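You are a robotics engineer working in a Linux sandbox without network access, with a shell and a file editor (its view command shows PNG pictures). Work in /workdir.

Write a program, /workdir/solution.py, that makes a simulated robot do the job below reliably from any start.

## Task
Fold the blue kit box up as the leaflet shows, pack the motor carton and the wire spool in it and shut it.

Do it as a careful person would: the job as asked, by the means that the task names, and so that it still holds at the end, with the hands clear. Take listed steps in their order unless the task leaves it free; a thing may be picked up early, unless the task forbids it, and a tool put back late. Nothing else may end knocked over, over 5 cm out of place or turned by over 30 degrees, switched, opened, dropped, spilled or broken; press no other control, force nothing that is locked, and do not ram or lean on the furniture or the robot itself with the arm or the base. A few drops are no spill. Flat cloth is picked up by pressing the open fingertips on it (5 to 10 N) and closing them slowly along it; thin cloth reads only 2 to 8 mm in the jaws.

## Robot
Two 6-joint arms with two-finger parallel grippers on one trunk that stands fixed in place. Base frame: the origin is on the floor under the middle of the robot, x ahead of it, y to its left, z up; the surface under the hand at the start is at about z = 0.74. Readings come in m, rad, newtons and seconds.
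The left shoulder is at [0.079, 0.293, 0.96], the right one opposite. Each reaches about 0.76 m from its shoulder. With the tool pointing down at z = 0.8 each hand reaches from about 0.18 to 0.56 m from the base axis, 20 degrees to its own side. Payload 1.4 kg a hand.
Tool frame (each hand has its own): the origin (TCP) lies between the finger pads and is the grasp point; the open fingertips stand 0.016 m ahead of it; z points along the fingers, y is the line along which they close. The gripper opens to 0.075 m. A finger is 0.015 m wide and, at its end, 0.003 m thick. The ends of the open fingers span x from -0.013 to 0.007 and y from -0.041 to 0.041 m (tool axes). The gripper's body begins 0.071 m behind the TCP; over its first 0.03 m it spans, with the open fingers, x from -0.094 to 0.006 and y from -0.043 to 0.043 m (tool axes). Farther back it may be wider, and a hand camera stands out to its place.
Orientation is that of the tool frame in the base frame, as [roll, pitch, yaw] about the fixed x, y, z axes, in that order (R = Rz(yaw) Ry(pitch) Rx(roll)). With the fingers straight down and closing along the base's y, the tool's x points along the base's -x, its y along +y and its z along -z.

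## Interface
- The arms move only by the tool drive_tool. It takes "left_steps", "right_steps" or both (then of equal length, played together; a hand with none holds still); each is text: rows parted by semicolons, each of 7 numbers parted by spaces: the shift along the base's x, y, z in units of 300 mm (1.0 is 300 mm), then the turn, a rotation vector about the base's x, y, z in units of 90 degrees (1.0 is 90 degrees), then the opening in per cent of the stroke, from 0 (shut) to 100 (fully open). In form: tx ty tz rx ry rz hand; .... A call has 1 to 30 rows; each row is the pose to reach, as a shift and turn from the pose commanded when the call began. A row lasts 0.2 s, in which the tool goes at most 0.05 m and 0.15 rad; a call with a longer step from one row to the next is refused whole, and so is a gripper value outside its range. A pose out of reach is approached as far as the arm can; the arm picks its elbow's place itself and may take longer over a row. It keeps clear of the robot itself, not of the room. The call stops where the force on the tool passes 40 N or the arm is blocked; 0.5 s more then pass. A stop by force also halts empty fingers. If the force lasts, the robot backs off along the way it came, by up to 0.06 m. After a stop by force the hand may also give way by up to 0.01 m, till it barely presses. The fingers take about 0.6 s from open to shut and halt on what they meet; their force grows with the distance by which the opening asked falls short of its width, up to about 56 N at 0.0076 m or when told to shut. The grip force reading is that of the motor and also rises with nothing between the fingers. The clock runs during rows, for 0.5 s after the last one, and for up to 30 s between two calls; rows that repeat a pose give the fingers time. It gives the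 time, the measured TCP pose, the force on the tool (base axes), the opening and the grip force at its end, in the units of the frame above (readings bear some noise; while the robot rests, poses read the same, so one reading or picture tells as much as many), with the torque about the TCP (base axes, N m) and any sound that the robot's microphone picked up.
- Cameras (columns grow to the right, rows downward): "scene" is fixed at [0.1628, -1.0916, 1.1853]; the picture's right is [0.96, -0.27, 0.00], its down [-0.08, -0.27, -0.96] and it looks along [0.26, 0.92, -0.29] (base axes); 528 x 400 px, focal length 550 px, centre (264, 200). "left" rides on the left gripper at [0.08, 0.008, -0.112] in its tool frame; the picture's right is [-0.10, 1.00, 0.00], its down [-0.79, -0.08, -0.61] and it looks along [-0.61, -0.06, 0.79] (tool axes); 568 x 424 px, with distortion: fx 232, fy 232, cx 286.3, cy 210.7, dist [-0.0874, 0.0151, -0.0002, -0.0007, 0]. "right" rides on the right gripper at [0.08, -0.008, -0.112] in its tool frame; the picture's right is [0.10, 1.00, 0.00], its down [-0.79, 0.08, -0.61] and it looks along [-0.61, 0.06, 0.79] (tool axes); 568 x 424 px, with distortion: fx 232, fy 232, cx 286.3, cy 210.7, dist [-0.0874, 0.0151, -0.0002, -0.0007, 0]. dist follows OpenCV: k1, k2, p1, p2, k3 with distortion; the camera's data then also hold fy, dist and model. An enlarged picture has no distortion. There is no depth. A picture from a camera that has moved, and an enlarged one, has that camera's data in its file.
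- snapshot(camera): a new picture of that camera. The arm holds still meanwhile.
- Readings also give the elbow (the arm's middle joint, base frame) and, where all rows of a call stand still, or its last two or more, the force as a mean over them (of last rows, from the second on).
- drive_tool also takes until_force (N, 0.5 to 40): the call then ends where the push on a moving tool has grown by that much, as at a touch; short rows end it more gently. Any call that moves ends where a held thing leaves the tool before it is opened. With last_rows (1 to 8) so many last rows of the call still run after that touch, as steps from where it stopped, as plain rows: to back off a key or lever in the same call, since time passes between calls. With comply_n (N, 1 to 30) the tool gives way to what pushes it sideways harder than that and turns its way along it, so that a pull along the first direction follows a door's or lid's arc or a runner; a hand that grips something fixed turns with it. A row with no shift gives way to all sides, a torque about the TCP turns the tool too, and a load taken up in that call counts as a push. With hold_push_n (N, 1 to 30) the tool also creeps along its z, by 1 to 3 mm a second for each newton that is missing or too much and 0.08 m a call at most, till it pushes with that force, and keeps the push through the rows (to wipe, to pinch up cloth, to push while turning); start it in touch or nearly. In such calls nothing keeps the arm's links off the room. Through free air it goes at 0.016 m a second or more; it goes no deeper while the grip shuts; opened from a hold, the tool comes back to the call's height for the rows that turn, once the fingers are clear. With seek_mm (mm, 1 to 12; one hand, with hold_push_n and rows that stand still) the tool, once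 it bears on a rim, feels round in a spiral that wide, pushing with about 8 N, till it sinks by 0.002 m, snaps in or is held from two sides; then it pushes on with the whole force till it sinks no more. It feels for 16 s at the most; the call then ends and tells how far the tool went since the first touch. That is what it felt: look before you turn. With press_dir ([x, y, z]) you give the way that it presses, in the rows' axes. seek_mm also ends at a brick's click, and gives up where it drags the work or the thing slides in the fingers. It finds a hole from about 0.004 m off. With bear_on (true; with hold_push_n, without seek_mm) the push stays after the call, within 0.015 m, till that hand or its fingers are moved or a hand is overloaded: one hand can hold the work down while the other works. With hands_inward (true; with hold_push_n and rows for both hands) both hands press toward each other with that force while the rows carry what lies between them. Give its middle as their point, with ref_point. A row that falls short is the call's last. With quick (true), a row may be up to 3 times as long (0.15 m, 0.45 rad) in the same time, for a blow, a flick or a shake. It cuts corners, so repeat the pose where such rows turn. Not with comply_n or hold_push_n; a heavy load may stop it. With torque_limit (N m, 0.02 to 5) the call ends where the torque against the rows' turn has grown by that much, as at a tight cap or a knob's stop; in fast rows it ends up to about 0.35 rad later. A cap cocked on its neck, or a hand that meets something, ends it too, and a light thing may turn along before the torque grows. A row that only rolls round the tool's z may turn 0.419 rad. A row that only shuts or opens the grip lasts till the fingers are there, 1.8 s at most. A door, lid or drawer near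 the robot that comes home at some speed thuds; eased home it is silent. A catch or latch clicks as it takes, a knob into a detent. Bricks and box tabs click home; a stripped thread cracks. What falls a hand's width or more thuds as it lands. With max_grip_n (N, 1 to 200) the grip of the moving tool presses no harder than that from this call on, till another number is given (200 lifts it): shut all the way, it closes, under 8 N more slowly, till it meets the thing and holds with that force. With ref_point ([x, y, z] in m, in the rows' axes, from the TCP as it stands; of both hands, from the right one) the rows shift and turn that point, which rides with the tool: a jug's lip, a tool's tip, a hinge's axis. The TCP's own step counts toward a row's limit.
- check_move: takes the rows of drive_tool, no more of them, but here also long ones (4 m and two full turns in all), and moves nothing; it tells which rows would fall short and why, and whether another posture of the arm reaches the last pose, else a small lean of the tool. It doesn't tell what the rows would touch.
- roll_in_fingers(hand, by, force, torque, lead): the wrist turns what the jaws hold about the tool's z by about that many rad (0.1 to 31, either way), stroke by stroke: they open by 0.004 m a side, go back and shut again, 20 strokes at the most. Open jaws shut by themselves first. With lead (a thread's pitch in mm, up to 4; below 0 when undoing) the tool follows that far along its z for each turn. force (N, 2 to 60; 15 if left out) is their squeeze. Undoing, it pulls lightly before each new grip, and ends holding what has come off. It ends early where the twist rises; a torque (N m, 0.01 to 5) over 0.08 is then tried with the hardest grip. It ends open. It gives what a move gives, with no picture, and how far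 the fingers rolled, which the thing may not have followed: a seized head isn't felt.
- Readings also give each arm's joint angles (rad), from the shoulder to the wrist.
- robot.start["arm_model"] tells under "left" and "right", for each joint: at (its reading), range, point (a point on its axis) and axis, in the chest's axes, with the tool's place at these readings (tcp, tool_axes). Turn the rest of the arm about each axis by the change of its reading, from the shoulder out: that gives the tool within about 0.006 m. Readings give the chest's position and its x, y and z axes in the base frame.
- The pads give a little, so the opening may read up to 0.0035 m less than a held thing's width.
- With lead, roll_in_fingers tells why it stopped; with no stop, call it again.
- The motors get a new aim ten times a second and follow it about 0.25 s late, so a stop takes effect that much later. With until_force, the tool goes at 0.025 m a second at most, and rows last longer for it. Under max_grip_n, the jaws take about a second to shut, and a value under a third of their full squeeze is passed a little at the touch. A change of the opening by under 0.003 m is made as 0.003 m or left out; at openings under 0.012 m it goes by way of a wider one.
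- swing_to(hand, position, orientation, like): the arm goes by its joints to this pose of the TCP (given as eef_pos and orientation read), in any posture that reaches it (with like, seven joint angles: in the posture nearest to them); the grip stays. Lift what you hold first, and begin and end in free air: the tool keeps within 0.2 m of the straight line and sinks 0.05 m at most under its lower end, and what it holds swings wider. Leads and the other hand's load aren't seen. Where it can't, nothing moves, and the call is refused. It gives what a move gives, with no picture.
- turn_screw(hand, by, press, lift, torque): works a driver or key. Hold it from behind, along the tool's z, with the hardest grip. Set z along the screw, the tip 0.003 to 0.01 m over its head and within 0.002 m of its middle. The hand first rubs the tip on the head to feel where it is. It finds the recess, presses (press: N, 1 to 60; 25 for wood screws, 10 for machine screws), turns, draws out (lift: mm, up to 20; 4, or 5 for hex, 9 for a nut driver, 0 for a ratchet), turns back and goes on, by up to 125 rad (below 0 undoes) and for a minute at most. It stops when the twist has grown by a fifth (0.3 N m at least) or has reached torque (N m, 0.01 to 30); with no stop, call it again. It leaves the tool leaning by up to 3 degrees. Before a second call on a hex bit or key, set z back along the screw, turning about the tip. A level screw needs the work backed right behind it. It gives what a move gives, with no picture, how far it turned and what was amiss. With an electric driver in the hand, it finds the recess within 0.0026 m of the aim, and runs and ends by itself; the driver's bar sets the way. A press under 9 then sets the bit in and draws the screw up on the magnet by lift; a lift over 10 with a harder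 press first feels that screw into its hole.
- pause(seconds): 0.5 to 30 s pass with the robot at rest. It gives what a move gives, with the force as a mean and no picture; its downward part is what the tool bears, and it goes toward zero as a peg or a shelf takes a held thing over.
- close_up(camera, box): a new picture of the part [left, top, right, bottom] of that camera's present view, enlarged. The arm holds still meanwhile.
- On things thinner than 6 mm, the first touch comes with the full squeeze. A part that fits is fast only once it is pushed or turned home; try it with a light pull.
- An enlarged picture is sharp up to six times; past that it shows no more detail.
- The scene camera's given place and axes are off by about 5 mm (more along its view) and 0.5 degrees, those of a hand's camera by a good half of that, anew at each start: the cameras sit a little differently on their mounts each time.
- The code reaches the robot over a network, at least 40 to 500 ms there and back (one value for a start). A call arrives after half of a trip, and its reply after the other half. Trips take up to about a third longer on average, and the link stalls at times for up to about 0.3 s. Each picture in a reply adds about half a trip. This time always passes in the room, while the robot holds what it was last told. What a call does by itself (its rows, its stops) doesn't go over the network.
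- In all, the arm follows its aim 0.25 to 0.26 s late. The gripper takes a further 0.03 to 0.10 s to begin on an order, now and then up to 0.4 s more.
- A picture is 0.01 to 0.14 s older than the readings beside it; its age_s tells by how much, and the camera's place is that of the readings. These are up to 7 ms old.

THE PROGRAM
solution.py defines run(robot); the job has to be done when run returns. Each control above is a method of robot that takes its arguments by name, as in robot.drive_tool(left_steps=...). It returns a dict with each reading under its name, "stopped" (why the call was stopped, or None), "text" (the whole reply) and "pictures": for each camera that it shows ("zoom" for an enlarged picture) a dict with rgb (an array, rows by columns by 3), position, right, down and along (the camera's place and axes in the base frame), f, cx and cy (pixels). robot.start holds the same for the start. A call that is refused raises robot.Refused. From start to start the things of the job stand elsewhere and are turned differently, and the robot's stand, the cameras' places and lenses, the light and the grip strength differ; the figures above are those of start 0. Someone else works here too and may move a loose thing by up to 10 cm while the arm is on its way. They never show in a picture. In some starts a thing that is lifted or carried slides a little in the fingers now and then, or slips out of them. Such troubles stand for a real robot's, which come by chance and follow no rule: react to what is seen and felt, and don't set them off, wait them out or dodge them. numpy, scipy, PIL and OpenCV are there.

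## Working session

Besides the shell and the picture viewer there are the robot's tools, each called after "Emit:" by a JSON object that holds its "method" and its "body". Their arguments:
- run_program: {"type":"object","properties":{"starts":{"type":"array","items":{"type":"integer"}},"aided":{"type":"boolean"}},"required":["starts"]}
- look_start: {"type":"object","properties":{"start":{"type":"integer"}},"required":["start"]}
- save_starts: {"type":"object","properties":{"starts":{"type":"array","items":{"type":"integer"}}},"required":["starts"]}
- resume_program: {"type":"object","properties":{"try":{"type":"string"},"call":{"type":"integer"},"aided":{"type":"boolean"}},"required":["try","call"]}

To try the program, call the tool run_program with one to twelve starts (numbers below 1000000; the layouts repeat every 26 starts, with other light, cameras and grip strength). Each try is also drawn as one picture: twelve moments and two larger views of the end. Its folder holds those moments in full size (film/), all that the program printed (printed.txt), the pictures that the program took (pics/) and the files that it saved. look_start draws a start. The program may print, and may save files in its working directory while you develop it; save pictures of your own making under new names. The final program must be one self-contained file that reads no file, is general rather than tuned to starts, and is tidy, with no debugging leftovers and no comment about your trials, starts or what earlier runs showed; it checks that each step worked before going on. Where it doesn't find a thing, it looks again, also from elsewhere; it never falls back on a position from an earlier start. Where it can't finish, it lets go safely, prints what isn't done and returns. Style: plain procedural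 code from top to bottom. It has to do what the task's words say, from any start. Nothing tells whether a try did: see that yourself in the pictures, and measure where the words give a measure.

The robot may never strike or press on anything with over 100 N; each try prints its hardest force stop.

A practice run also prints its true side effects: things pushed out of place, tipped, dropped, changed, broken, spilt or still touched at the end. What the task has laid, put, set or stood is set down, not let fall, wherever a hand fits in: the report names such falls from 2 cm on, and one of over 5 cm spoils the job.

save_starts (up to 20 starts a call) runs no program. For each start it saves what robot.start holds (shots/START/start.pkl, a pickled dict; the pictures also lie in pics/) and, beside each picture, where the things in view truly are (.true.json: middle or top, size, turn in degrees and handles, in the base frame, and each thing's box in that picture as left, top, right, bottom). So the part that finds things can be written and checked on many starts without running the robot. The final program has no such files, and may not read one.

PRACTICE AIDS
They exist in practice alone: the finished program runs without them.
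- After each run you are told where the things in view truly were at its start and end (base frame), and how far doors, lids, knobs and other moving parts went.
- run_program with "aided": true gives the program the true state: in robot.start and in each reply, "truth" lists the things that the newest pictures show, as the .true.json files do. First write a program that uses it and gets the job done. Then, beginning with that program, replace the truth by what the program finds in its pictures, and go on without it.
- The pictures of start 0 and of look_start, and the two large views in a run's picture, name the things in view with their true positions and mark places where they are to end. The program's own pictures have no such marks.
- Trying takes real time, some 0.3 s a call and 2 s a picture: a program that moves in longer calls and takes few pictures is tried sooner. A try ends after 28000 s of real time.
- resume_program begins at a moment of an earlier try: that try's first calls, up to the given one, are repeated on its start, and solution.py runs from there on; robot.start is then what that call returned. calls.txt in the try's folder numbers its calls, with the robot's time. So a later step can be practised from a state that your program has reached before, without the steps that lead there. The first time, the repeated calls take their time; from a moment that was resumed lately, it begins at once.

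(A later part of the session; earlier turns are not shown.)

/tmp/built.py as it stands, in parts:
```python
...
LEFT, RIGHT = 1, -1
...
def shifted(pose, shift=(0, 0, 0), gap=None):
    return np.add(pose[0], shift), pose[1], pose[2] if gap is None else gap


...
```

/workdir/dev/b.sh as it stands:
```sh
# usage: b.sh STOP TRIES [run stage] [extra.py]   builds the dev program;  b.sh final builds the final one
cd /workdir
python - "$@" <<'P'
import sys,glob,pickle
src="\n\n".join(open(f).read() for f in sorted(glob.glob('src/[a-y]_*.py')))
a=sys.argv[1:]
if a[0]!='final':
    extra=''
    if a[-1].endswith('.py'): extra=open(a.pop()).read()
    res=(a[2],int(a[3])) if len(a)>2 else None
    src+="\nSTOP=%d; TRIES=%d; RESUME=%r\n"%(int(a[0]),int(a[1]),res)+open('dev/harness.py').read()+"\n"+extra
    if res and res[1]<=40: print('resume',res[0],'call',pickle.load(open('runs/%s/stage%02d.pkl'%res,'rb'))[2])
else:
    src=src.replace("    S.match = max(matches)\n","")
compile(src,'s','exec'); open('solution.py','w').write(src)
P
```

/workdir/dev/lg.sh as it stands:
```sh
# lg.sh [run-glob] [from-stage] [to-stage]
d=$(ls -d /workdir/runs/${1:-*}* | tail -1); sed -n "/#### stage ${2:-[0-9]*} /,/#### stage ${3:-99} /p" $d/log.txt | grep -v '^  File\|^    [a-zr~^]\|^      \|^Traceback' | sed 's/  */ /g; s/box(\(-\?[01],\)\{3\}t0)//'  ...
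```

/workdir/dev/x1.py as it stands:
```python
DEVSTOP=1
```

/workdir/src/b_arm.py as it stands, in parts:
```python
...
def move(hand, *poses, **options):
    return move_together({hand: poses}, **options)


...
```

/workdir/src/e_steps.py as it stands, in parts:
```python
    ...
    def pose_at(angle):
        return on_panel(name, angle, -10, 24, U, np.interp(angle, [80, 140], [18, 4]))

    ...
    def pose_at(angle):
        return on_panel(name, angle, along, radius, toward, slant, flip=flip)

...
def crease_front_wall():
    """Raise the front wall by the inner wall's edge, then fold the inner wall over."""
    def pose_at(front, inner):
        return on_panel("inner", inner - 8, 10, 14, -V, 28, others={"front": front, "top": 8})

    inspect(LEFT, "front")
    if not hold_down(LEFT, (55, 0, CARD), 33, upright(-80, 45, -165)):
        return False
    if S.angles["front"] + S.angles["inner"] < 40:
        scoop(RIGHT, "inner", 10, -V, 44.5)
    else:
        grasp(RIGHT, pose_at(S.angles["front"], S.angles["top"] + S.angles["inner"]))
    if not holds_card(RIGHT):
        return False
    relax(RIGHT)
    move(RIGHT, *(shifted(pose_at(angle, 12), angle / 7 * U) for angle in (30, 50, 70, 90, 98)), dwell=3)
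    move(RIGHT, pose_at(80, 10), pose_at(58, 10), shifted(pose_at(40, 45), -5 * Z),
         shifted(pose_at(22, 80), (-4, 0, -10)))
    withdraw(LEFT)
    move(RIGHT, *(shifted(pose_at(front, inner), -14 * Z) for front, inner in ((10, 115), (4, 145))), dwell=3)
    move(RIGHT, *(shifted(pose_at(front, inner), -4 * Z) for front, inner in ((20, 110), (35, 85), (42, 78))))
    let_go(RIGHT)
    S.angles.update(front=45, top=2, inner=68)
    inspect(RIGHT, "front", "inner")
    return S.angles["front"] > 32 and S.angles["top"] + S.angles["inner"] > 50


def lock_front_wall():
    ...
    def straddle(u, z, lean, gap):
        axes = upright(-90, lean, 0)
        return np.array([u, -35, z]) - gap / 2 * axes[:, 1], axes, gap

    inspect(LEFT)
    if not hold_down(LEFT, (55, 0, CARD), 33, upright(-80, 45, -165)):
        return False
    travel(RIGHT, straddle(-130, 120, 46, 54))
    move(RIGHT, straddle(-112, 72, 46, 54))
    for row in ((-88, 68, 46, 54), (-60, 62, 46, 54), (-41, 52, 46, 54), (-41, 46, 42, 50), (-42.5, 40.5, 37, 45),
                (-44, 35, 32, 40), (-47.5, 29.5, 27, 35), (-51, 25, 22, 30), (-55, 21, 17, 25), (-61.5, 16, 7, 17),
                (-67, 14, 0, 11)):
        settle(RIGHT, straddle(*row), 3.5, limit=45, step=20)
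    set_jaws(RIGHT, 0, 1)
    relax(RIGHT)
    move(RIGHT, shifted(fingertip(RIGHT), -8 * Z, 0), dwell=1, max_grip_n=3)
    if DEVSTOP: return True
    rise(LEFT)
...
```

```bash
cd /workdir; sh dev/lg.sh | sed -n '/-138 10/,$p' | grep -v " l 55 0\|travel"
```

```text
 270 r -138 10 9 > -133 10 16 F0,-1,1 g2  top=9 fr=11 in=10 
 271 r -50 10 64 > -67 14 63 F-4,0,-0 g2 box(0,1,-1,t2) fr=91 bk=2 
 272 r -123 10 25 > -119 15 30 F-1,2,5 g2  top=12 fr=22 in=65 bk=0 
 273 l 52 -4 85 > 53 1 83 F-0,-1,-2 g0 box(1,2,-0,t0) 
 275 r -114 10 -1 > -110 7 28 F2,1,9 g2 box(2,3,4,t0) feL=106 sL=92 fr=28 in=113 
 276 r -106 10 44 > -107 13 42 F-1,0,-1 g2 box(1,3,1,t0) feL=91 top=4 sL=87 fr=38 in=79 
 277 r -107 13 42 > -107 13 43 F-4,2,1 g2 box(1,3,1,t1) 
 278 r jaws 24 > 24.1 box(1,3,1,t0) top=1 fr=36 in=68
 279 r -76 45 96 > -79 43 94 F2,-0,-2 g24 box(4,7,-0,t0) in=64 
LOOK 281 r 423/0.88 ok [406.1 -16.1 87.1] err [ 0.7 0.5 -0.2] fr 35/35 in 63/64 cpu0.8
#### stage 13 roll the front wall over and lock it call 281 time 483.4 real 34
LOOK 283 l 391/0.82 ok [405.7 -17. 87.1] err [ 0.2 -0.5 -0.2] feL 95/91 cpu0.2
LOOK 290 r 331/0.84 ok [406.2 -16.4 87. ] err [-0.3 1.1 -0.3] beR -7/-4 cpu0.2
 292 r -131 -35 53 > -133 -37 57 F-1,1,2 g54  
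 293 r -107 -35 49 > -107 -36 54 F-0,-5,-1 g54  
 294 r -107 -35 49 > -107 -36 49 b-0,1,-4 F-0,-1,0 g54  
 295 r -79 -35 43 > -97 -38 41 b-0,1,-4 F-8,-3,3 g54  fr=28 
 296 r -79 -35 43 > -88 -44 36 b16,3,-3 F-8,-2,3 g54 box(9,-3,3,t0) fr=21 
 297 r -79 -35 43 > -82 -44 42 b24,11,2 F-8,-4,4 g54 box(12,-3,3,t0) fr=28 
 298 r -79 -35 43 > -77 -43 48 b27,19,3 F-9,-3,6 g54 box(13,-3,3,t0) fr=37 
 299 r -60 -35 33 > -61 -43 37 b25,26,-2 F-8,-2,4 g54 box(34,0,5,t0) fr=23 sR=80 
 300 r -60 -35 33 > -60 -40 31 b27,32,-6 F-10,-3,4 g54 box(38,2,4,t0) fr=14 
 301 r -60 -35 33 > -52 -27 29 b26,36,-5 F-1,-3,-0 g54 box(41,3,3,t0) fr=22 
 302 r -60 -35 33 > -41 -5 32 b19,29,-2 F0,-2,-2 g54 box(41,3,3,t0) fr=36 
 303 r -60 -35 29 > -55 -30 31 b2,2,-1 F1,3,1 g50 box(41,3,3,t0) 
 304 r -60 -35 29 > -61 -35 30 b-2,-2,-3 F0,3,1 g50 box(41,3,3,t0) 
 305 r -60 -35 27 > -65 -36 25 b-2,-2,-3 F-1,4,-1 g45 box(41,3,3,t0) fr=30 
 306 r -60 -35 27 > -59 -33 25 b1,-1,-1 F-1,2,0 g45 box(41,3,3,t0) 
 307 r -61 -35 24 > -58 -37 26 b1,-1,-1 F-0,1,-0 g40 box(41,3,3,t0) 
 308 r -61 -35 24 > -60 -33 23 b-1,1,-3 F0,-1,-0 g40 box(41,3,3,t0) 
 309 r -63 -35 22 > -64 -32 19 b-1,1,-3 F0,0,-0 g35 box(41,3,3,t0) 
 310 r -63 -35 22 > -63 -37 24 b0,-2,-0 F-0,0,-0 g35 box(41,3,3,t0) 
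 311 r -65 -35 19 > -65 -39 24 b0,-2,-0 F-0,-0,0 g30 box(41,3,3,t0) 
 312 r -65 -35 19 > -64 -35 19 b0,1,-5 F0,-3,1 g30 box(41,3,3,t0) 
 313 r -67 -35 17 > -66 -34 16 b0,1,-5 F-1,1,1 g25 box(41,3,3,t0) 
 314 r -70 -35 15 > -69 -34 16 b0,1,-5 F-1,1,-0 g17 box(41,3,3,t0) in=62 
 315 r -72 -35 14 > -67 -34 22 b0,1,-5 F-4,6,3 g12 box(41,3,3,t0) top=5 fr=37 in=59 
 316 r -72 -35 14 > -69 -34 20 b-5,0,-12 F1,-0,5 g12 box(41,3,3,t0) top=6 fr=34 in=61 
 317 r -72 -35 14 > -71 -35 17 b-8,-0,-17 F0,1,5 g13 box(41,3,3,t0) top=8 fr=29 in=64 
 318 r -72 -35 14 > -73 -35 15 b-10,-1,-20 F1,1,6 g13 box(41,3,3,t0) fr=24 in=67 
 319 r jaws 0 > 2.9 box(41,3,3,t0) top=53 fr=22 in=16
 320 r -75 -35 8 > -76 -35 15 F-1,1,2 g5 box(41,3,3,t0) top=37 fr=19 in=36 
#### end 14 call 320 time 530.5 real 62
```

```bash
cd /workdir; python - <<'P'
p='src/e_steps.py'; s=open(p).read()
s=s.replace('''    move(RIGHT, *(shifted(pose_at(front, inner), -4 * Z) for front, inner in ((20, 110), (35, 85), (42, 78))))
''','''    move(RIGHT, *(shifted(pose_at(front, inner), (front / 12, 0, -10)) for front, inner in
                  ((25, 115), (45, 92), (65, 75), (84, 60))), dwell=3)
    move(RIGHT, pose_at(65, 66), pose_at(48, 70))
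''')
s=s.replace('''    move(RIGHT, straddle(-112, 72, 46, 54))
    for row in ((-88, 68, 46, 54), (-60, 62, 46, 54),''','''    move(RIGHT, straddle(-125, 62, 46, 54))
    for row in ((-100, 62, 46, 54), (-80, 61, 46, 54), (-60, 60, 46, 54),''')
open(p,'w').write(s)
P
python dev/dry.py 12 13; sh dev/b.sh 14 1 066_start14 12 dev/x1.py
```

```text
12 crease_front_wall:1156 r  REACH 0.02 j3 
resume 066_start14 call 252
```

Emit:
{"method": "resume_program", "body": {"try": "066_start14", "call": 252, "aided": true}}

```text
start 14: the program ran to its end; ended at 534 s after 66 calls; force stops 0; side effects: kit box is still touched; kit box front is still touched; kit box inner is still touched; picture: runs/070_start14/film.png
truly, at the start (base frame, m): blue kit box middle [0.386, -0.01, 0.741], turned -99.0 degrees; motor carton middle [0.458, 0.267, 0.754], turned 42.0 degrees; blue kit box inside top [0.388, -0.01, 0.743], turned -99.0 degrees; wire spool middle [0.478, -0.206, 0.753], turned -111.0 degrees; blue kit box left front ear middle [0.304, 0.112, 0.741], turned to -0.0 degrees (shut 90.0, open 0.0); blue kit box left side middle [0.403, 0.097, 0.741], turned to 0.0 degrees (shut 90.0, open 0.0); blue kit box left back ear middle [0.499, 0.081, 0.741], turned to 0.0 degrees (shut 90.0, open 0.0); blue kit box front wall middle [0.289, 0.005, 0.741], turned to -0.0 degrees (shut 90.0, open 0.0); blue kit box wall top middle [0.264, 0.009, 0.741], turned to -0.0 degrees (shut 90.0, open 0.0); blue kit box inner wall middle [0.24, 0.013, 0.741], turned to -0.0 degrees (shut 90.0, open 0.0); blue kit box back wall middle [0.483, -0.026, 0.741], turned to -0.0 degrees (shut 90.0, open 0.0); blue kit box left lid wing middle [0.593, 0.056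, 0.741], turned to 0.0 degrees (shut 90.0, open 0.0); blue kit box right front ear middle [0.27, -0.101, 0.741], turned to -0.0 degrees (shut 90.0, open 0.0); blue kit box right side middle [0.369, -0.117, 0.741], turned to 0.0 degrees (shut 90.0, open 0.0); blue kit box lid middle [0.575, -0.04, 0.741], turned to 0.0 degrees (shut 90.0, open 0.0); blue kit box right back ear middle [0.465, -0.132, 0.741], turned to 0.0 degrees (shut 90.0, open 0.0)
truly, at the end (base frame, m): blue kit box middle [0.413, -0.013, 0.741], turned -1.0 degrees; motor carton middle [0.448, 0.401, 0.754], turned 13.0 degrees; blue kit box inside top [0.413, -0.011, 0.743], turned -1.0 degrees; wire spool middle [0.451, -0.372, 0.753], turned -133.0 degrees; blue kit box right front ear middle [0.47, -0.088, 0.763], turned to 90.0 degrees (shut 90.0, open 0.0); blue kit box inner wall middle [0.411, -0.082, 0.767], turned to 121.3 degrees (shut 90.0, open 0.0); blue kit box front wall middle [0.411, -0.089, 0.763], turned to 90.6 degrees (shut 90.0, open 0.0); blue kit box wall top middle [0.411, -0.086, 0.786], turned to 55.3 degrees (shut 90.0, open 0.0); blue kit box back wall middle [0.415, 0.085, 0.741], turned to 0.0 degrees (shut 90.0, open 0.0); blue kit box right side middle [0.499, -0.015, 0.763], turned to 89.9 degrees (shut 90.0, open 0.0); blue kit box right back ear middle [0.503, 0.082, 0.763], turned to -3.8 degrees (shut 90.0, open 0.0); blue kit box left front ear middle [0.351, -0.085, 0.763], turned to 90.0 degrees (shut 90.0, open 0.0); blue kit box left back ear middle [0.324, 0.086, 0.763], turned to -10.3 degrees (shut 90.0, open 0.0); blue kit box left side middle [0.326, -0.011, 0.763], turned to 90.0 degrees (shut 90.0, open 0.0); blue kit box lid middle [0.417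, 0.178, 0.742], turned to -0.0 degrees (shut 90.0, open 0.0); blue kit box right lid wing middle [0.516, 0.179, 0.742], turned to 0.6 degrees (shut 90.0, open 0.0)
truly, parts that move: blue kit box left front ear turns from 90 (shut) to 0 (open) degrees: -0 at the start, -0 to 105.7 on the way, 90 at the end; blue kit box left side turns from 90 (shut) to 0 (open) degrees: 0 at the start, 0 to 92.2 on the way, 90 at the end; blue kit box left back ear turns from 90 (shut) to 0 (open) degrees: 0 at the start, -10.3 to 0 on the way, -10.3 at the end; blue kit box front wall turns from 90 (shut) to 0 (open) degrees: -0 at the start, -0 to 90.7 on the way, 90.6 at the end; blue kit box wall top turns from 90 (shut) to 0 (open) degrees: -0 at the start, -0 to 55.3 on the way, 55.3 at the end; blue kit box inner wall turns from 90 (shut) to 0 (open) degrees: -0 at the start, -0 to 137.3 on the way, 121.3 at the end; blue kit box back wall turns from 90 (shut) to 0 (open) degrees: -0 at the start, -0.3 to 1.3 on the way, 0 at the end; blue kit box left lid wing turns from 90 (shut) to 0 (open) degrees: 0 at the start, 0 to 1.2 on the way, 1.2 at the end
end 14 calls 318 retries []
```

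```bash
cd /workdir; sh dev/lg.sh | sed -n '/-138 10/,$p' | grep -v " l 55 0\|travel"
```

```text
 270 r -138 10 9 > -133 10 15 F0,-0,2 g2  top=10 in=10 
 271 r -50 10 64 > -67 14 63 F-5,0,-0 g2 box(1,1,-1,t1) fr=91 
 272 r -123 10 25 > -118 14 30 F-1,1,4 g2  top=13 fr=22 in=65 
 273 l 51 -5 85 > 50 -0 83 F-0,-1,-2 g0 box(2,1,1,t0) 
 275 r -114 10 -1 > -110 7 28 F1,3,8 g2 box(3,2,3,t0) feL=106 sL=92 fr=26 in=113 
 276 r -63 10 49 > -62 9 50 F-2,1,0 g2 box(37,-2,1,t2) feL=91 top=5 sL=87 fr=48 in=88 
 277 r -103 10 51 > -99 10 51 F4,-3,-1 g2 box(8,0,1,t2) top=2 fr=42 in=71 
 278 r -99 10 51 > -100 10 51 F-0,0,-1 g2 box(7,0,1,t2) 
 279 r jaws 24 > 24.1 box(7,0,1,t0) fr=35 in=65
 280 r -70 42 106 > -71 42 106 F1,-2,-1 g24 box(7,0,1,t0) 
LOOK 282 r 408/0.88 ok [412. -12.4 88.2] err [ 0.5 1.2 -0. ] fr 35/35 in 63/64 cpu0.7
#### stage 13 roll the front wall over and lock it call 282 time 487.5 real 44
LOOK 284 l 389/0.82 ok [411.1 -13.5 88.1] err [-0.4 0. -0.1] feL 96/91 beR -7/-4 cpu0.2
LOOK 291 r 315/0.82 ok [411.9 -12.4 88.2] err [ 0.4 1.2 -0. ] cpu0.2
 293 r -144 -35 43 > -146 -37 47 F-0,1,2 g54  
 294 r -119 -35 43 > -120 -35 45 F-0,2,1 g54  fr=44 in=68 
 295 r -99 -35 42 > -99 -35 45 F-1,-5,-1 g54  fr=57 in=78 
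 296 r -79 -35 41 > -81 -35 44 F-1,1,2 g54  fr=70 in=80 
 297 r -79 -35 41 > -79 -35 43 b2,0,-3 F-2,1,2 g54  top=4 in=83 
 298 r -60 -35 33 > -63 -36 39 b2,0,-3 F-3,1,2 g54  fr=77 in=88 
 299 r -60 -35 33 > -61 -36 34 b5,1,-9 F-4,2,2 g54  in=92 
 300 r -60 -35 29 > -61 -38 27 b5,1,-9 F-3,3,2 g48  top=7 fr=79 in=104 
 301 r -60 -35 29 > -60 -38 27 b6,4,-7 F-3,-2,2 g48  
 302 r -60 -35 27 > -60 -38 25 b6,4,-7 F-3,-1,2 g44  fr=81 in=110 feR=89 
 303 r -61 -35 24 > -60 -37 23 b6,4,-7 F-3,-3,2 g40  fr=83 in=116 sR=86 
 ! 304 stopped in row 1 (right hand): the held thing left the tool; the commanded pose is now the measured one
 305 r -63 -35 22 > -62 -38 22 b6,4,-7 F0,-1,-0 g34  feL=89 top=9 fr=86 in=122 CUT 
 306 r -65 -35 19 > -62 -38 19 b6,4,-7 F-3,2,4 g29  fr=88 in=130 sR=88 
 307 r -65 -35 19 > -62 -38 20 b3,6,-7 F-1,-4,3 g29  
 308 r -65 -35 19 > -63 -38 19 b1,9,-7 F-1,-3,3 g29  
 309 r -65 -35 19 > -63 -38 19 b-1,12,-7 F-0,-4,2 g29  
 310 r -67 -35 17 > -65 -37 18 b-1,12,-7 F-1,0,2 g23  sL=89 fr=90 in=137 
 ! 311 stopped in row 2 (right hand): the held thing left the tool; the commanded pose is now the measured one
 312 r -70 -35 15 > -68 -38 17 b-1,12,-7 F0,0,-1 g16 box(-0,-2,1,t0) top=29 in=132 CUT 
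 313 r -70 -35 15 > -67 -37 16 b-3,15,-9 F2,-6,5 g16 box(-0,-2,1,t0) 
 314 r -70 -35 15 > -67 -37 16 b-6,17,-10 F3,-4,4 g16 box(-0,-2,1,t0) 
 315 r -70 -35 15 > -68 -36 16 b-9,18,-11 F1,-4,5 g16 box(-0,-2,1,t0) 
 316 r -72 -35 14 > -70 -36 15 b-9,18,-11 F-3,4,4 g12 box(-0,-2,1,t0) top=42 in=127 sR=90 
 317 r jaws 0 > 8.5 box(-0,-2,1,t0) top=55 in=124
 318 r -73 -37 7 > -72 -38 15 F-0,2,3 g10 box(-0,-2,1,t0) in=121 
#### end 14 call 318 time 533.4 real 80
```

```bash
cd /workdir; ls; ls dev src; wc -l src/*; cat src/a_head.py
```

```text
dev
pics
runs
shots
solution.py
src
start0
dev:
__pycache__
b.sh
cal1.py
cal2.py
cal3.py
coll.py
dry.py
e1.py
e10.py
e11.py
e12.py
e13.py
e14.py
e15.py
e16.py
e17.py
e18.py
e19.py
e2.py
e20.py
e21.py
e22.py
e23.py
e24.py
e25.py
e26.py
e27.py
e28.py
e29.py
e3.py
e30.py
e31.py
e32.py
e33.py
e34.py
e35.py
e36.py
e37.py
e38.py
e39.py
e4.py
e40.py
e41.py
e42.py
e43.py
e44.py
e45.py
e46.py
e47.py
e48.py
e5.py
e6.py
e7.py
e8.py
e9.py
fitcoll.py
harness.py
kin.py
lg.sh
lib0.py
lib1.py
load.py
mk.sh
mont.py
off.py
r1.py
r2.py
spheres.pkl
srch.py
t1.py
t2.py
t3.py
t4.py
t5.py
t6.py
t7.py
vis.py
x1.py
x_body.py
x_coll.py

src:
a_head.py
b_arm.py
c_see.py
d_moves.py
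e_steps.py
  202 src/a_head.py
  248 src/b_arm.py
  277 src/c_see.py
  185 src/d_moves.py
  501 src/e_steps.py
 1413 total
"""Fold the blue kit box, pack the motor carton and the wire spool in it, and shut it.

Lengths are in millimetres and angles in degrees; joint angles are in radians.
Box axes: u points from the front wall to the lid, v to the left of that, z up from the table.
A pose is (fingertip position, tool axes, jaw gap), in box axes unless it is said to be in base axes.
Folded card springs back to about six tenths of its fold, so most creases are folded too far first.
"""
from types import SimpleNamespace

import cv2
import numpy as np
from scipy.spatial.transform import Rotation

LEFT, RIGHT = 1, -1
HAND = {LEFT: "left", RIGHT: "right"}
U, V, Z = np.eye(3)
TABLE = 740.0
CARD = 3.0
TIP = 16.0 * Z
STROKE = 75.0
JOINTS = [0, 1, 3, 4, 5, 6]

ITEMS = {
    "carton": SimpleNamespace(hand=LEFT, width=45, seen_at=28, ring=66, contrast=0.04, likeness=0.6, aside=(450, 400)),
    "spool": SimpleNamespace(hand=RIGHT, width=48, seen_at=13, ring=48, contrast=0.02, likeness=0.7, aside=(450, -370)),
}

S = SimpleNamespace()  # all that is known about the robot and the work


class Unfinished(Exception):
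    """The job cannot go on."""


# ---------------------------------------------------------------- geometry

def sin(degrees):
    return np.sin(np.radians(degrees))


def cos(degrees):
    return np.cos(np.radians(degrees))


def length(vector):
    return np.linalg.norm(vector, axis=-1)


def wrap(degrees):
    return (degrees + 180) % 360 - 180


def from_rotvec(vector):
    return cv2.Rodrigues(np.array(vector, float))[0]


def to_rotvec(matrix):
    return Rotation.from_matrix(matrix).as_rotvec()


def turn(axis, degrees):
    return from_rotvec(axis * np.radians(degrees))


def tool_axes(along, wedge):
    """The fingers point along the first vector; their wide side, opposite the camera, faces the second."""
    z = along / length(along)
    x = z * (wedge @ z) - wedge
    x /= length(x)
    return np.column_stack([x, np.cross(z, x), z])


def upright(wedge, lean=0, towards=0):
    """Fingers down, wide side to the heading `wedge`, then tipped by `lean` to point to the heading `towards`."""
    return turn(turn(Z, towards) @ V, -lean) @ tool_axes(-Z, turn(Z, wedge) @ U)


def shifted(pose, shift=(0, 0, 0), gap=None):
    return np.add(pose[0], shift), pose[1], pose[2] if gap is None else gap


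def backed(pose, distance):
    return shifted(pose, -distance * pose[1][:, 2])


def swung(pose, rotation, pivot=(0, 0, 0)):
    return pivot + rotation @ np.subtract(pose[0], pivot), rotation @ pose[1], pose[2]


def box_frame(place=None):
    x, y, heading = S.state[-3:] if place is None else place
    return turn(Z, heading), np.array([x, y, TABLE])


def to_base(pose, place=None):
    rotation, origin = box_frame(place)
    return origin + rotation @ pose[0], rotation @ pose[1], pose[2]


def to_box(pose):
    rotation, origin = box_frame()
    return rotation.T @ (pose[0] - origin), rotation.T @ pose[1], pose[2]


# ---------------------------------------------------------------- the blank

def make_panels():
    """Every panel with its parent, a point on its crease, the direction away from that, and its flat outline."""
    def mirrored(points):
        return [(u, -v) for u, v in points[::-1]]

    middle = {
        "base": (None, 0, 1, [(76.5, 86.5), (-76.5, 86.5)]),
        "front": ("base", -76.5, -1, [(-76.5, 88), (-120, 88)]),
        "top": ("front", -120, -1, [(-120, 84), (-126.3, 84)]),
        "inner": ("top", -126.3, -1, [(-126.3, 83.7), (-168, 81)]),
        "back": ("base", 76.5, 1, [(120, 86.5), (76.5, 86.5)]),
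        "lid": ("back", 120, 1, [(263, 83), (120, 83)]),
        "flap": ("lid", 263, 1, [(297.5, 65.5), (263, 77.2)]),
    }
    outlines = {
        "side": [(73.5, 86.5), (73.5, 129.9), (-73.5, 129.9), (-73.5, 86.5)],
        "front ear": [(-73.5, 90.1), (-73.5, 127.9), (-110, 127.9), (-129.6, 117.8), (-129.6, 90.1)],
        "back ear": [(123.7, 90.1), (123.7, 117.8), (104, 127.9), (73.5, 127.9), (73.5, 90.1)],
        "wing": [(255.5, 83), (242.6, 117), (164.5, 117), (152, 111), (141, 104), (133, 97.5), (128, 90.5), (126, 83)],
    }
    rows = [(name, parent, u * U, way * U, half + mirrored(half)) for name, (parent, u, way, half) in middle.items()]
    for side, word in HAND.items():
        creases = {"side": ("base", 86.5 * side * V, side * V), "front ear": (word + " side", -73.5 * U, -U),
                   "back ear": (word + " side", 73.5 * U, U), "wing": ("lid", 83 * side * V, side * V)}
        for name, points in outlines.items():
            rows.append((f"{word} {name}", *creases[name], points if side == LEFT else mirrored(points)))
    panels = {}
    for name, parent, point, away, outline in rows:
        outline = np.array(outline, float)
        edges = np.roll(outline, -1, 0) - outline
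        normals = np.c_[edges[:, 1], -edges[:, 0]] / length(edges)[:, None]
        panels[name] = SimpleNamespace(
            parent=parent, point=point, away=away, axis=np.cross(away, Z), outline=outline, normals=normals,
            offsets=(normals * outline).sum(1), chain=[name] + panels[parent].chain if parent else [])
    return panels


PANELS = make_panels()
SLOTS = [np.array([(-72.8, b), (-67.8, b), (-67.8, a), (-72.8, a)]) for a, b in ((29.3, 66.2), (-66.2, -29.3))]


def make_rim_samples():
    """Points along the rims of both faces of every panel: panel number, face, u, v and the rim's direction."""
    samples = []
    for number, (name, panel) in enumerate(PANELS.items()):
        for loop in [panel.outline] + (SLOTS if name == "base" else []):
            for a, b in zip(loop, np.roll(loop, -1, 0)):
                span = length(b - a)
                count = max(1, int((span - 2) / (4 if span > 50 else 2.4)))
                for i in range(count):
                    u, v = a + (b - a) / span * (1 + (span - 2) * (i + 0.5) / count)
                    on_tab = u < -167.5 and 27 < abs(v) < 68
                    samples += [] if on_tab else [[number, face, u, v, *(b - a) / span] for face in (1, -1)]
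    return np.array(samples)


def make_face_samples():
    """Points spread over the panels: panel number, u and v."""
    grid = np.mgrid[-165:300:14, -126:127:12].reshape(2, -1).T
    return np.vstack([np.insert(grid[(grid @ panel.normals.T < panel.offsets - 1).all(1)], 0, number, 1)
                      for number, panel in enumerate(PANELS.values())])


RIM_SAMPLES = make_rim_samples()
FACE_SAMPLES = make_face_samples()


def fold(angles):
    """The rotation and shift that take every panel from the flat blank to its place in box axes."""
    places = {"base": (np.eye(3), CARD / 2 * Z)}
    for name, panel in list(PANELS.items())[1:]:
        rotation, shift = places[panel.parent]
        bend = turn(panel.axis, angles[name])
        places[name] = rotation @ bend, shift + rotation @ (panel.point - bend @ panel.point)
    return places


def folded_points(angles, numbers, flat):
    """Flat points of the numbered panels in box axes, with the rotations of their panels."""
    rotations, shifts = (np.array(part)[numbers] for part in zip(*fold(angles).values()))
    return np.einsum("nij,nj->ni", rotations, flat) + shifts, rotations


def on_panel(name, angle, along, radius, toward, slant, gap=0, flip=False, others=None):
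    """The pose that pinches a panel, folded by `angle`, at `radius` from its crease and `along` that crease.

    At slant 0 the fingers come over the free edge; at slant 90 they lie along the crease and point `toward`.
    """
    panel = PANELS[name]
    rotation, shift = fold({**S.angles, **(others or {}), name: angle})[name]
    point = panel.point + radius * panel.away + along * np.abs(toward)
    fingers = toward * sin(slant) - panel.away * cos(slant)
    wedge = toward * cos(slant) + panel.away * sin(slant)
    return rotation @ point + shift, rotation @ tool_axes(fingers, -wedge if flip else wedge), gap
```

```bash
cd /workdir; cat src/b_arm.py src/d_moves.py
```

```text
# ---------------------------------------------------------------- the arms

# Errors of one arm: joint zeros (6), camera shift and turn (6), base shift and turn (6), sag of four joints (4).
ERROR_MEAN = np.r_[np.zeros(15), np.radians([0, -0.8, 0]), 0.001, 0.0005, 0.010, 0.014]
ERROR_SPREAD = np.r_[np.radians([0.8, 0.8, 1.0, 1.7, 1.7, 2.6]), 2.3, 2.3, 2.6, np.radians([0.3, 0.25, 0.2]),
                     7, 3, 2, np.radians([0.35, 0.4, 0.2]), 0.0004, 0.002, 0.004, 0.005]
ERRORS = {LEFT: slice(0, 22), RIGHT: slice(22, 44)}
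BACKLASH = 0.0017


def reading(hand, name):
    return np.array(S.reply[f"{HAND[hand]}_{name}"])


def joints(hand):
    return reading(hand, "joint angles")[JOINTS]


def jaw_gap(hand):
    return 1000 * float(reading(hand, "finger_gap"))


def read_pose(hand):
    return 1000 * reading(hand, "eef_pos"), Rotation.from_euler("xyz", reading(hand, "orientation")).as_matrix()


def camera_frame(picture):
    axes = np.column_stack([picture["right"], picture["down"], picture["along"]])
    return Rotation.from_matrix(axes).as_matrix(), 1000 * np.array(picture["position"])


def begin(robot):
    """Set up the knowledge from the robot's first reply."""
    S.robot, S.reply, S.arm = robot, robot.start, {}
    chest, chest_axes = np.array(S.reply["chest position"]), np.array(S.reply["chest axes"]).T
    for hand, word in HAND.items():
        model = S.reply["arm_model"][word]
        position, axes = read_pose(hand)
        camera_axes, camera = camera_frame(S.reply["pictures"][word])
        joint_axes = np.array(model["axis"])[JOINTS] @ chest_axes.T
        S.arm[hand] = SimpleNamespace(
            at=np.array(model["at"])[JOINTS], limits=np.array(model["range"])[JOINTS].T + [[0.025], [-0.025]],
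            points=1000 * (np.array(model["point"])[JOINTS] @ chest_axes.T + chest),
            axes=joint_axes / length(joint_axes)[:, None], tcp=position, tool=axes,
            camera=axes.T @ (camera - position), camera_axes=axes.T @ camera_axes,
            command=(position, axes, STROKE), bias=np.zeros(3), play=0.0)
    S.state = np.r_[ERROR_MEAN, ERROR_MEAN, 420, 0, 0]
    S.covariance = np.diag(np.r_[ERROR_SPREAD, ERROR_SPREAD, 0, 0, 0] ** 2)
    S.angles = {name: 0.0 for name in PANELS}
    S.items, S.clicks = {}, 0


def forward(hand, q):
    """The TCP, the tool axes, and the points and axes of the joints for these joint angles."""
    arm = S.arm[hand]
    rotation, shift, points, axes = np.eye(3), np.zeros(3), [], []
    for point, axis, change in zip(arm.points, arm.axes, q - arm.at):
        points.append(rotation @ point + shift)
        axes.append(rotation @ axis)
        rotation = rotation @ from_rotvec(axis * change)
        shift = points[-1] - rotation @ point
    return rotation @ arm.tcp + shift, rotation @ arm.tool, np.array(points), np.array(axes)


def inverse(hand, position, axes, q=None):
    """Joint angles for a TCP pose, and how far they stay from their limits; out of reach, the tool's turn gives way."""
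    arm = S.arm[hand]
    if q is None:
        out = position - arm.points[0]
        heading = np.arctan2(out[1], out[0])
        roll = np.radians(wrap(np.degrees(np.arctan2(-axes[1, 0], -axes[0, 0]) - heading)))
        q = np.array([-heading * hand, 0.6, 1.5, 0.8, 1.57, np.clip(roll * hand, -1.8, 1.8)])
    for _ in range(40):
        now, now_axes, points, joint_axes = forward(hand, q)
        error = np.r_[position - now, 60 * to_rotvec(axes @ now_axes.T)]
        jacobian = np.vstack([np.cross(joint_axes, now - points).T, 60 * joint_axes.T])
        for _ in range(2):
            change = jacobian.T @ np.linalg.solve(jacobian @ jacobian.T + 10 * np.eye(6), error)
            jacobian[:, ((q <= arm.limits[0]) & (change < 0)) | ((q >= arm.limits[1]) & (change > 0))] = 0
        if np.abs(change).max() < 1e-4:
            break
        q = np.clip(q + change * min(1, 0.4 / np.abs(change).max()), *arm.limits)
    return q, np.min([q - arm.limits[0], arm.limits[1] - q]) - length(error) / 60


def pose_error(hand, q, errors):
    """The shift and the turn that lead from the tool's read pose to its true one."""
    arm = S.arm[hand]
    position, axes, points, joint_axes = forward(hand, q)
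    centres = np.array([points[1:3].mean(0), points[2:4].mean(0), points[4], points[5] + 40 * axes[:, 2]])
    weights = np.outer([0.0118, 0.0098, 0.0059, 0.0069], -Z)
    load = [joint_axes[j] @ np.cross(centres[j - 1:] - points[j], weights[j - 1:]).sum(0) for j in range(1, 5)]
    bent, bent_axes = forward(hand, q + errors[:6] + np.r_[arm.play, errors[18:] * load, 0])[:2]
    tilt = from_rotvec(errors[15:18])
    return tilt @ (bent - arm.points[0]) + arm.points[0] + errors[12:15] - position, tilt @ bent_axes @ axes.T


def fingertip(hand):
    """The true pose of a hand."""
    position, axes = read_pose(hand)
    shift, rotation = pose_error(hand, joints(hand), S.state[ERRORS[hand]])
    return to_box((position + shift + rotation @ axes @ TIP, rotation @ axes, jaw_gap(hand)))


def motor_pose(hand, pose, q=None):
    """The TCP pose to command so that the hand truly takes this pose, and the joint angles there."""
    tip, axes, gap = to_base(pose)
    shift, rotation = np.zeros(3), np.eye(3)
    for _ in range(2):
        q = inverse(hand, tip - axes @ TIP - shift, rotation.T @ axes, q)[0]
        shift, rotation = pose_error(hand, q, S.state[ERRORS[hand]])
    return (tip - axes @ TIP - shift, rotation.T @ axes, gap), q


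def make_rows(hand, targets, step):
    """Short steps from the commanded pose through the targets, each of them within the arm's reach."""
    start, q, rows = S.arm[hand].command, joints(hand), []
    for position, axes, gap in targets:
        rotvec = to_rotvec(axes @ start[1].T)
        count = int(max(length(position - start[0]) / step, length(rotvec) / 0.135)) + 1
        for t in np.arange(1, count + 1) / count:
            q = inverse(hand, start[0] + (position - start[0]) * t, from_rotvec(rotvec * t) @ start[1], q)[0]
            rows.append((*forward(hand, q)[:2], start[2] + (gap - start[2]) * t))
        start = rows[-1]
    return rows


def row_text(start, row):
    numbers = np.r_[(row[0] - start[0]) / 300, to_rotvec(row[1] @ start[1].T) / (np.pi / 2),
                    np.clip(100 * row[2] / STROKE, 0, 100)]
    return " ".join(f"{number:.5f}" for number in numbers)


def drive(targets, step=30, dwell=0, **options):
    """Run hands through TCP poses, given as {hand: [pose, ...]}; False if the motion was cut short."""
    rows = {hand: make_rows(hand, poses, step) for hand, poses in targets.items()}
    count = max(len(part) for part in rows.values()) + round(dwell / 0.2)
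    for first in range(0, count, 30):
        before = {hand: (arm.command, joints(hand)[0]) for hand, arm in S.arm.items()}
        steps = {}
        for hand, part in rows.items():
            chunk = [part[min(i, len(part) - 1)] for i in range(first, min(first + 30, count))]
            steps[HAND[hand] + "_steps"] = ";".join(row_text(S.arm[hand].command, row) for row in chunk)
            S.arm[hand].command = chunk[-1]
        S.reply = S.robot.drive_tool(**steps, **options)
        S.clicks += sum(line.count("click") for line in S.reply["text"].splitlines() if line.startswith("heard"))
        complete = True
        for hand, arm in S.arm.items():
            arm.play = np.clip(arm.play - joints(hand)[0] + before[hand][1], -BACKLASH, BACKLASH)
            short = f"{HAND[hand]} hand out of reach" in S.reply["text"]
            if S.reply["stopped"] or short and length(read_pose(hand)[0] - arm.command[0]) > 10:
                arm.command, complete = (*read_pose(hand), arm.command[2]), False
        if not complete:
            # A stop takes the push off both hands, so a hand that holds the work down has to press again.
            idle = {hand: [before[hand][0]] for hand in HAND if hand not in rows}
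            if S.reply["stopped"] and idle:
                drive({**idle, **{hand: [S.arm[hand].command] for hand in rows}})
            return False
    return True


def move_together(paths, **options):
    targets = {}
    for hand, poses in paths.items():
        q, targets[hand] = joints(hand), []
        for pose in poses:
            target, q = motor_pose(hand, pose, q)
            targets[hand].append(shifted(target, S.arm[hand].bias))
    return drive(targets, **options)


def move(hand, *poses, **options):
    return move_together({hand: poses}, **options)


def correct(hand, pose, axes=(1, 1, 1), gain=0.9, limit=20):
    """Lead the hand's commands by what it trails behind this pose; gives the error that was found."""
    arm = S.arm[hand]
    error = (pose[0] - fingertip(hand)[0]) * axes
    arm.bias = arm.bias + gain * box_frame()[0] @ error
    arm.bias *= limit / max(limit, length(arm.bias))
    return length(error)


def relax(hand):
    S.arm[hand].bias = np.zeros(3)


def settle(hand, pose, within=2.0, axes=(1, 1, 1), limit=20, **options):
    """Move to a pose and correct for the soft joints until the hand is there."""
    for _ in range(4):
        move(hand, pose, **options)
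        if length((pose[0] - fingertip(hand)[0]) * axes) < within:
            return True
        correct(hand, pose, axes, limit=limit)
    return False


def travel(hand, pose, **options):
    """Go through free air by the joints, so that the wrist turns the way it can."""
    arm = S.arm[hand]
    relax(hand)
    target, goal = motor_pose(hand, pose)
    start, height = joints(hand), read_pose(hand)[0][2]
    way = []
    for t in np.linspace(0, 1, int(np.abs(goal - start).max() / 0.35) + 2)[1:-1]:
        position, axes = forward(hand, start + (goal - start) * t)[:2]
        way.append(([*position[:2], height + (target[0][2] - height) * t], axes, pose[2]))
    if not drive({hand: [shifted(row) for row in way] + [target]}, step=40, **options):
        return False
    # More lag than friction explains means that the record of the commanded pose has drifted.
    position, axes = read_pose(hand)
    lag, twist = position - arm.command[0], to_rotvec(axes @ arm.command[1].T)
    arm.command = (arm.command[0] + lag * max(0, 1 - 9 / (length(lag) + 1e-9)),
                   from_rotvec(twist * max(0, 1 - 0.025 / (length(twist) + 1e-9))) @ arm.command[1], pose[2])
    return True


def set_jaws(hand, gap, dwell=0.6, **options):
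    return drive({hand: [shifted(S.arm[hand].command, gap=gap)]}, dwell=dwell, **options)


def wait(hand, seconds):
    drive({hand: [S.arm[hand].command]}, dwell=seconds)


def park(hand):
    if length(read_pose(hand)[0] - [330, 300 * hand, 905]) > 25:
        travel(hand, to_box((np.array([330, 300 * hand, 890]), upright(0), 0)))


def press(hand, point, axes, depth):
    """Bear on a point with the shut fingertips; the soft arm turns each millimetre of depth into half a newton."""
    pose = (np.array(point, float), axes, 0)
    travel(hand, shifted(pose, 75 * Z))
    move(hand, shifted(pose, 9 * Z))
    for share in (0.25, 0.6, 1):
        correct(hand, pose, (1, 1, 0), 1.1)
        move(hand, shifted(pose, -share * depth * Z), step=12)


def rise(hand, height=85):
    """Take the load off a hand, then lift it straight up."""
    relax(hand)
    pose = shifted(fingertip(hand), gap=S.arm[hand].command[2])
    move(hand, shifted(pose, 4 * Z), shifted(pose, max(10, height - pose[0][2]) * Z), step=20)


# ---------------------------------------------------------------- handling

SHOULDERS = {LEFT: np.array([60, 300]), RIGHT: np.array([60, -300])}
WALL_GRIP = np.array([-73.4, 10, 15]), upright(-90), 0


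def outward(hand, point):
    """The heading and the distance of a point, in base axes, from this hand's shoulder."""
    x, y = point[:2] - SHOULDERS[hand]
    return np.degrees(np.arctan2(y, x)), np.hypot(x, y)


def over_table(hand, point, height, wedge=None, gap=0, lean=0):
    """A pose over a point in base axes, leaning as far as the reach demands; `wedge` may be turned half round."""
    heading, distance = outward(hand, np.array(point))
    wedge = heading if wedge is None else heading + wrap(2 * (wedge - heading)) / 2
    axes = upright(wedge, max(lean, (distance - 410) * 0.17), heading)
    return to_box((np.array([*point[:2], TABLE + height]), axes, gap))


def viewpoint(aim, wedge, lean, towards, distance=280):
    """The pose from which the camera sees a point just clear of the fingers; all is given in base axes."""
    axes = upright(wedge, lean, towards)
    return to_box((aim + axes @ ([-80, 0, 128] - distance * np.array([-0.45, 0, 0.89])), axes, 0))


def inspect(hand, *unknown, aim=(0, 0, 0), **options):
    """Look at the box from above, and from other places if that fails."""
    rotation, origin = box_frame()
    for wedge, lean, distance in ((0, 20, 280), (-45, 25, 300), (30, 20, 340)):
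        travel(hand, viewpoint(origin + rotation @ aim + 50 * hand * V, wedge * hand, lean, -60 * hand, distance))
        if look(hand, *unknown, **options):
            return
    raise Unfinished("the box is not to be seen")


def hold_down(hand, point, depth, axes=None):
    """Keep the box in place with one hand, and find it with the other; False if it has been moved meanwhile."""
    press(hand, point, box_frame()[0].T @ upright(0, 22, -72 * hand) if axes is None else axes, depth)
    inspect(-hand)
    return length(fingertip(hand)[0] - point) < 18


def withdraw(hand):
    rise(hand)
    park(hand)


def holds_card(hand):
    return 1 < jaw_gap(hand) < 6


def scoop(hand, name, along, toward, width):
    """Slide the lower finger under a panel whose edge stands a little off the table, and pinch it."""
    def pinch(radius, gap):
        return on_panel(name, 32, along, radius, toward, 25, gap, others={"front": 0, "top": 0})

    def low(radius, height):
        away = PANELS[name].away
        return shifted(pinch(0, 45), 23.7 * (Z * cos(32) - away * sin(32)) + radius * away + (height - 1.5) * Z)

    travel(hand, low(width + 35, 60))
    move(hand, low(width + 22, 20))
    move(hand, low(width + 16, 0), step=10)
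    move(hand, low(width + 16, 5.5))
    settle(hand, low(17, 5), 3, (1, 1, 0), step=6)
    relax(hand)
    normal = Z * cos(32) - PANELS[name].away * sin(32)
    move(hand, *(shifted(pinch(14, gap), gap / 2 * normal) for gap in (34, 22, 10, 0)), dwell=0.6)
    return holds_card(hand)


def grasp(hand, pose, gap=40, distance=70):
    """Come along the fingers with open jaws, and shut them at a pose."""
    pose = shifted(pose, gap=gap)
    travel(hand, backed(pose, distance))
    settle(hand, pose, 3)
    set_jaws(hand, 0, max_grip_n=200)


def let_go(hand, gap=24, distance=70):
    """Take the load off the fingers, open them and back away."""
    relax(hand)
    pose = shifted(fingertip(hand), gap=S.arm[hand].command[2])
    move(hand, pose)
    set_jaws(hand, gap, 0.4, max_grip_n=200)
    move(hand, backed(shifted(pose, gap=gap), distance))


def steps(first, last, step=7.5):
    return np.linspace(first, last, int(abs(last - first) / step) + 2)[1:]


def overfold(hand, name, pose_at, first, last, rest, sink=0):
    """Swing a pinched panel too far, wait until its crease has set, and let it go where it should rest."""
    move(hand, *(shifted(pose_at(angle), -sink * Z) for angle in steps(first, last)), dwell=4)
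    move(hand, *(pose_at(angle) for angle in steps(last, rest)))
    let_go(hand)
    S.angles[name] = rest


def carried(pose, place, share=1):
    """A pose that is fixed to the box, when that has gone a share of the way to a place in base axes."""
    return to_box(to_base(pose, S.state[-3:] + share * (np.array(place) - S.state[-3:])))


def pitched(pose, angle):
    """A pose that is fixed to the box, when that is tipped forward over its front edge."""
    return shifted(swung(pose, turn(V, -angle), -77 * U), -angle / 6 * Z)


def is_at(place, distance=15, angle=5):
    return length(S.state[-3:-1] - place[:2]) < distance and abs(S.state[-1] - place[2]) < angle


def take_box(place):
    """Grip the front wall with the right hand, slide the box to a place and hold it down there."""
    inspect(RIGHT)
    grasp(RIGHT, WALL_GRIP, distance=85)
    if not 6 < jaw_gap(RIGHT) < 13:
        return False
    relax(RIGHT)
    move(RIGHT, shifted(WALL_GRIP, 3 * Z))
    settle(RIGHT, shifted(carried(WALL_GRIP, place), 3 * Z), 4, (1, 1, 0), step=20)
    S.state[-3:] = place
    move(RIGHT, shifted(WALL_GRIP, -14 * Z))
    return 6 < jaw_gap(RIGHT) < 13


def locate(name):
    """Find an item, first where it was seen last and then all over its side of the table."""
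    hand = ITEMS[name].hand
    spots = [(x, y * hand) for x, y in ((430, 260), (430, 130), (430, 390), (530, 230), (330, 260), (480, 0))]
    for spot in [S.items[name][:2]] + spots if name in S.items else spots:
        travel(hand, backed(over_table(hand, spot, 0, gap=STROKE), 150))
        place = find_item(hand, name, spot, 170)
        if place is not None:
            S.items[name] = place
            return
    raise Unfinished(f"the {name} is not to be seen")


def holds_item(name):
    return abs(jaw_gap(ITEMS[name].hand) - ITEMS[name].width) < 7


def pick(name):
    """Take an item from the table, after a last look from right above it."""
    hand = ITEMS[name].hand
    locate(name)
    for _ in range(4):
        expected = S.items[name]
        wedge = expected[2] if name == "carton" else None
        travel(hand, backed(over_table(hand, expected, 5, wedge, STROKE), 125))
        place = find_item(hand, name, expected, 120)
        if place is None:
            locate(name)
            continue
        S.items[name] = place
        if length(place[:2] - expected[:2]) < 15:
            pose = over_table(hand, place, 5, place[2] if name == "carton" else None, STROKE)
            settle(hand, backed(pose, 40), 3)
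            move(hand, pose, step=15)
            if fingertip(hand)[0][2] < 15:
                set_jaws(hand, 0, 1, max_grip_n=20)
                if holds_item(name):
                    return True
            let_go(hand, STROKE)
    return False


def put(name, *way):
    """Carry the held item along a way and set it down at the last pose; False if it slipped out."""
    hand = ITEMS[name].hand
    relax(hand)
    for pose in [shifted(fingertip(hand), 14 * Z, 0), *way[:-1]]:
        settle(hand, pose, 4, step=22)
        if not holds_item(name):
            break
    else:
        move(hand, way[-1], step=10)
    held = holds_item(name)
    S.items[name] = to_base(fingertip(hand))[0]
    let_go(hand, min(STROKE, ITEMS[name].width + 20), 90)
    return held
```

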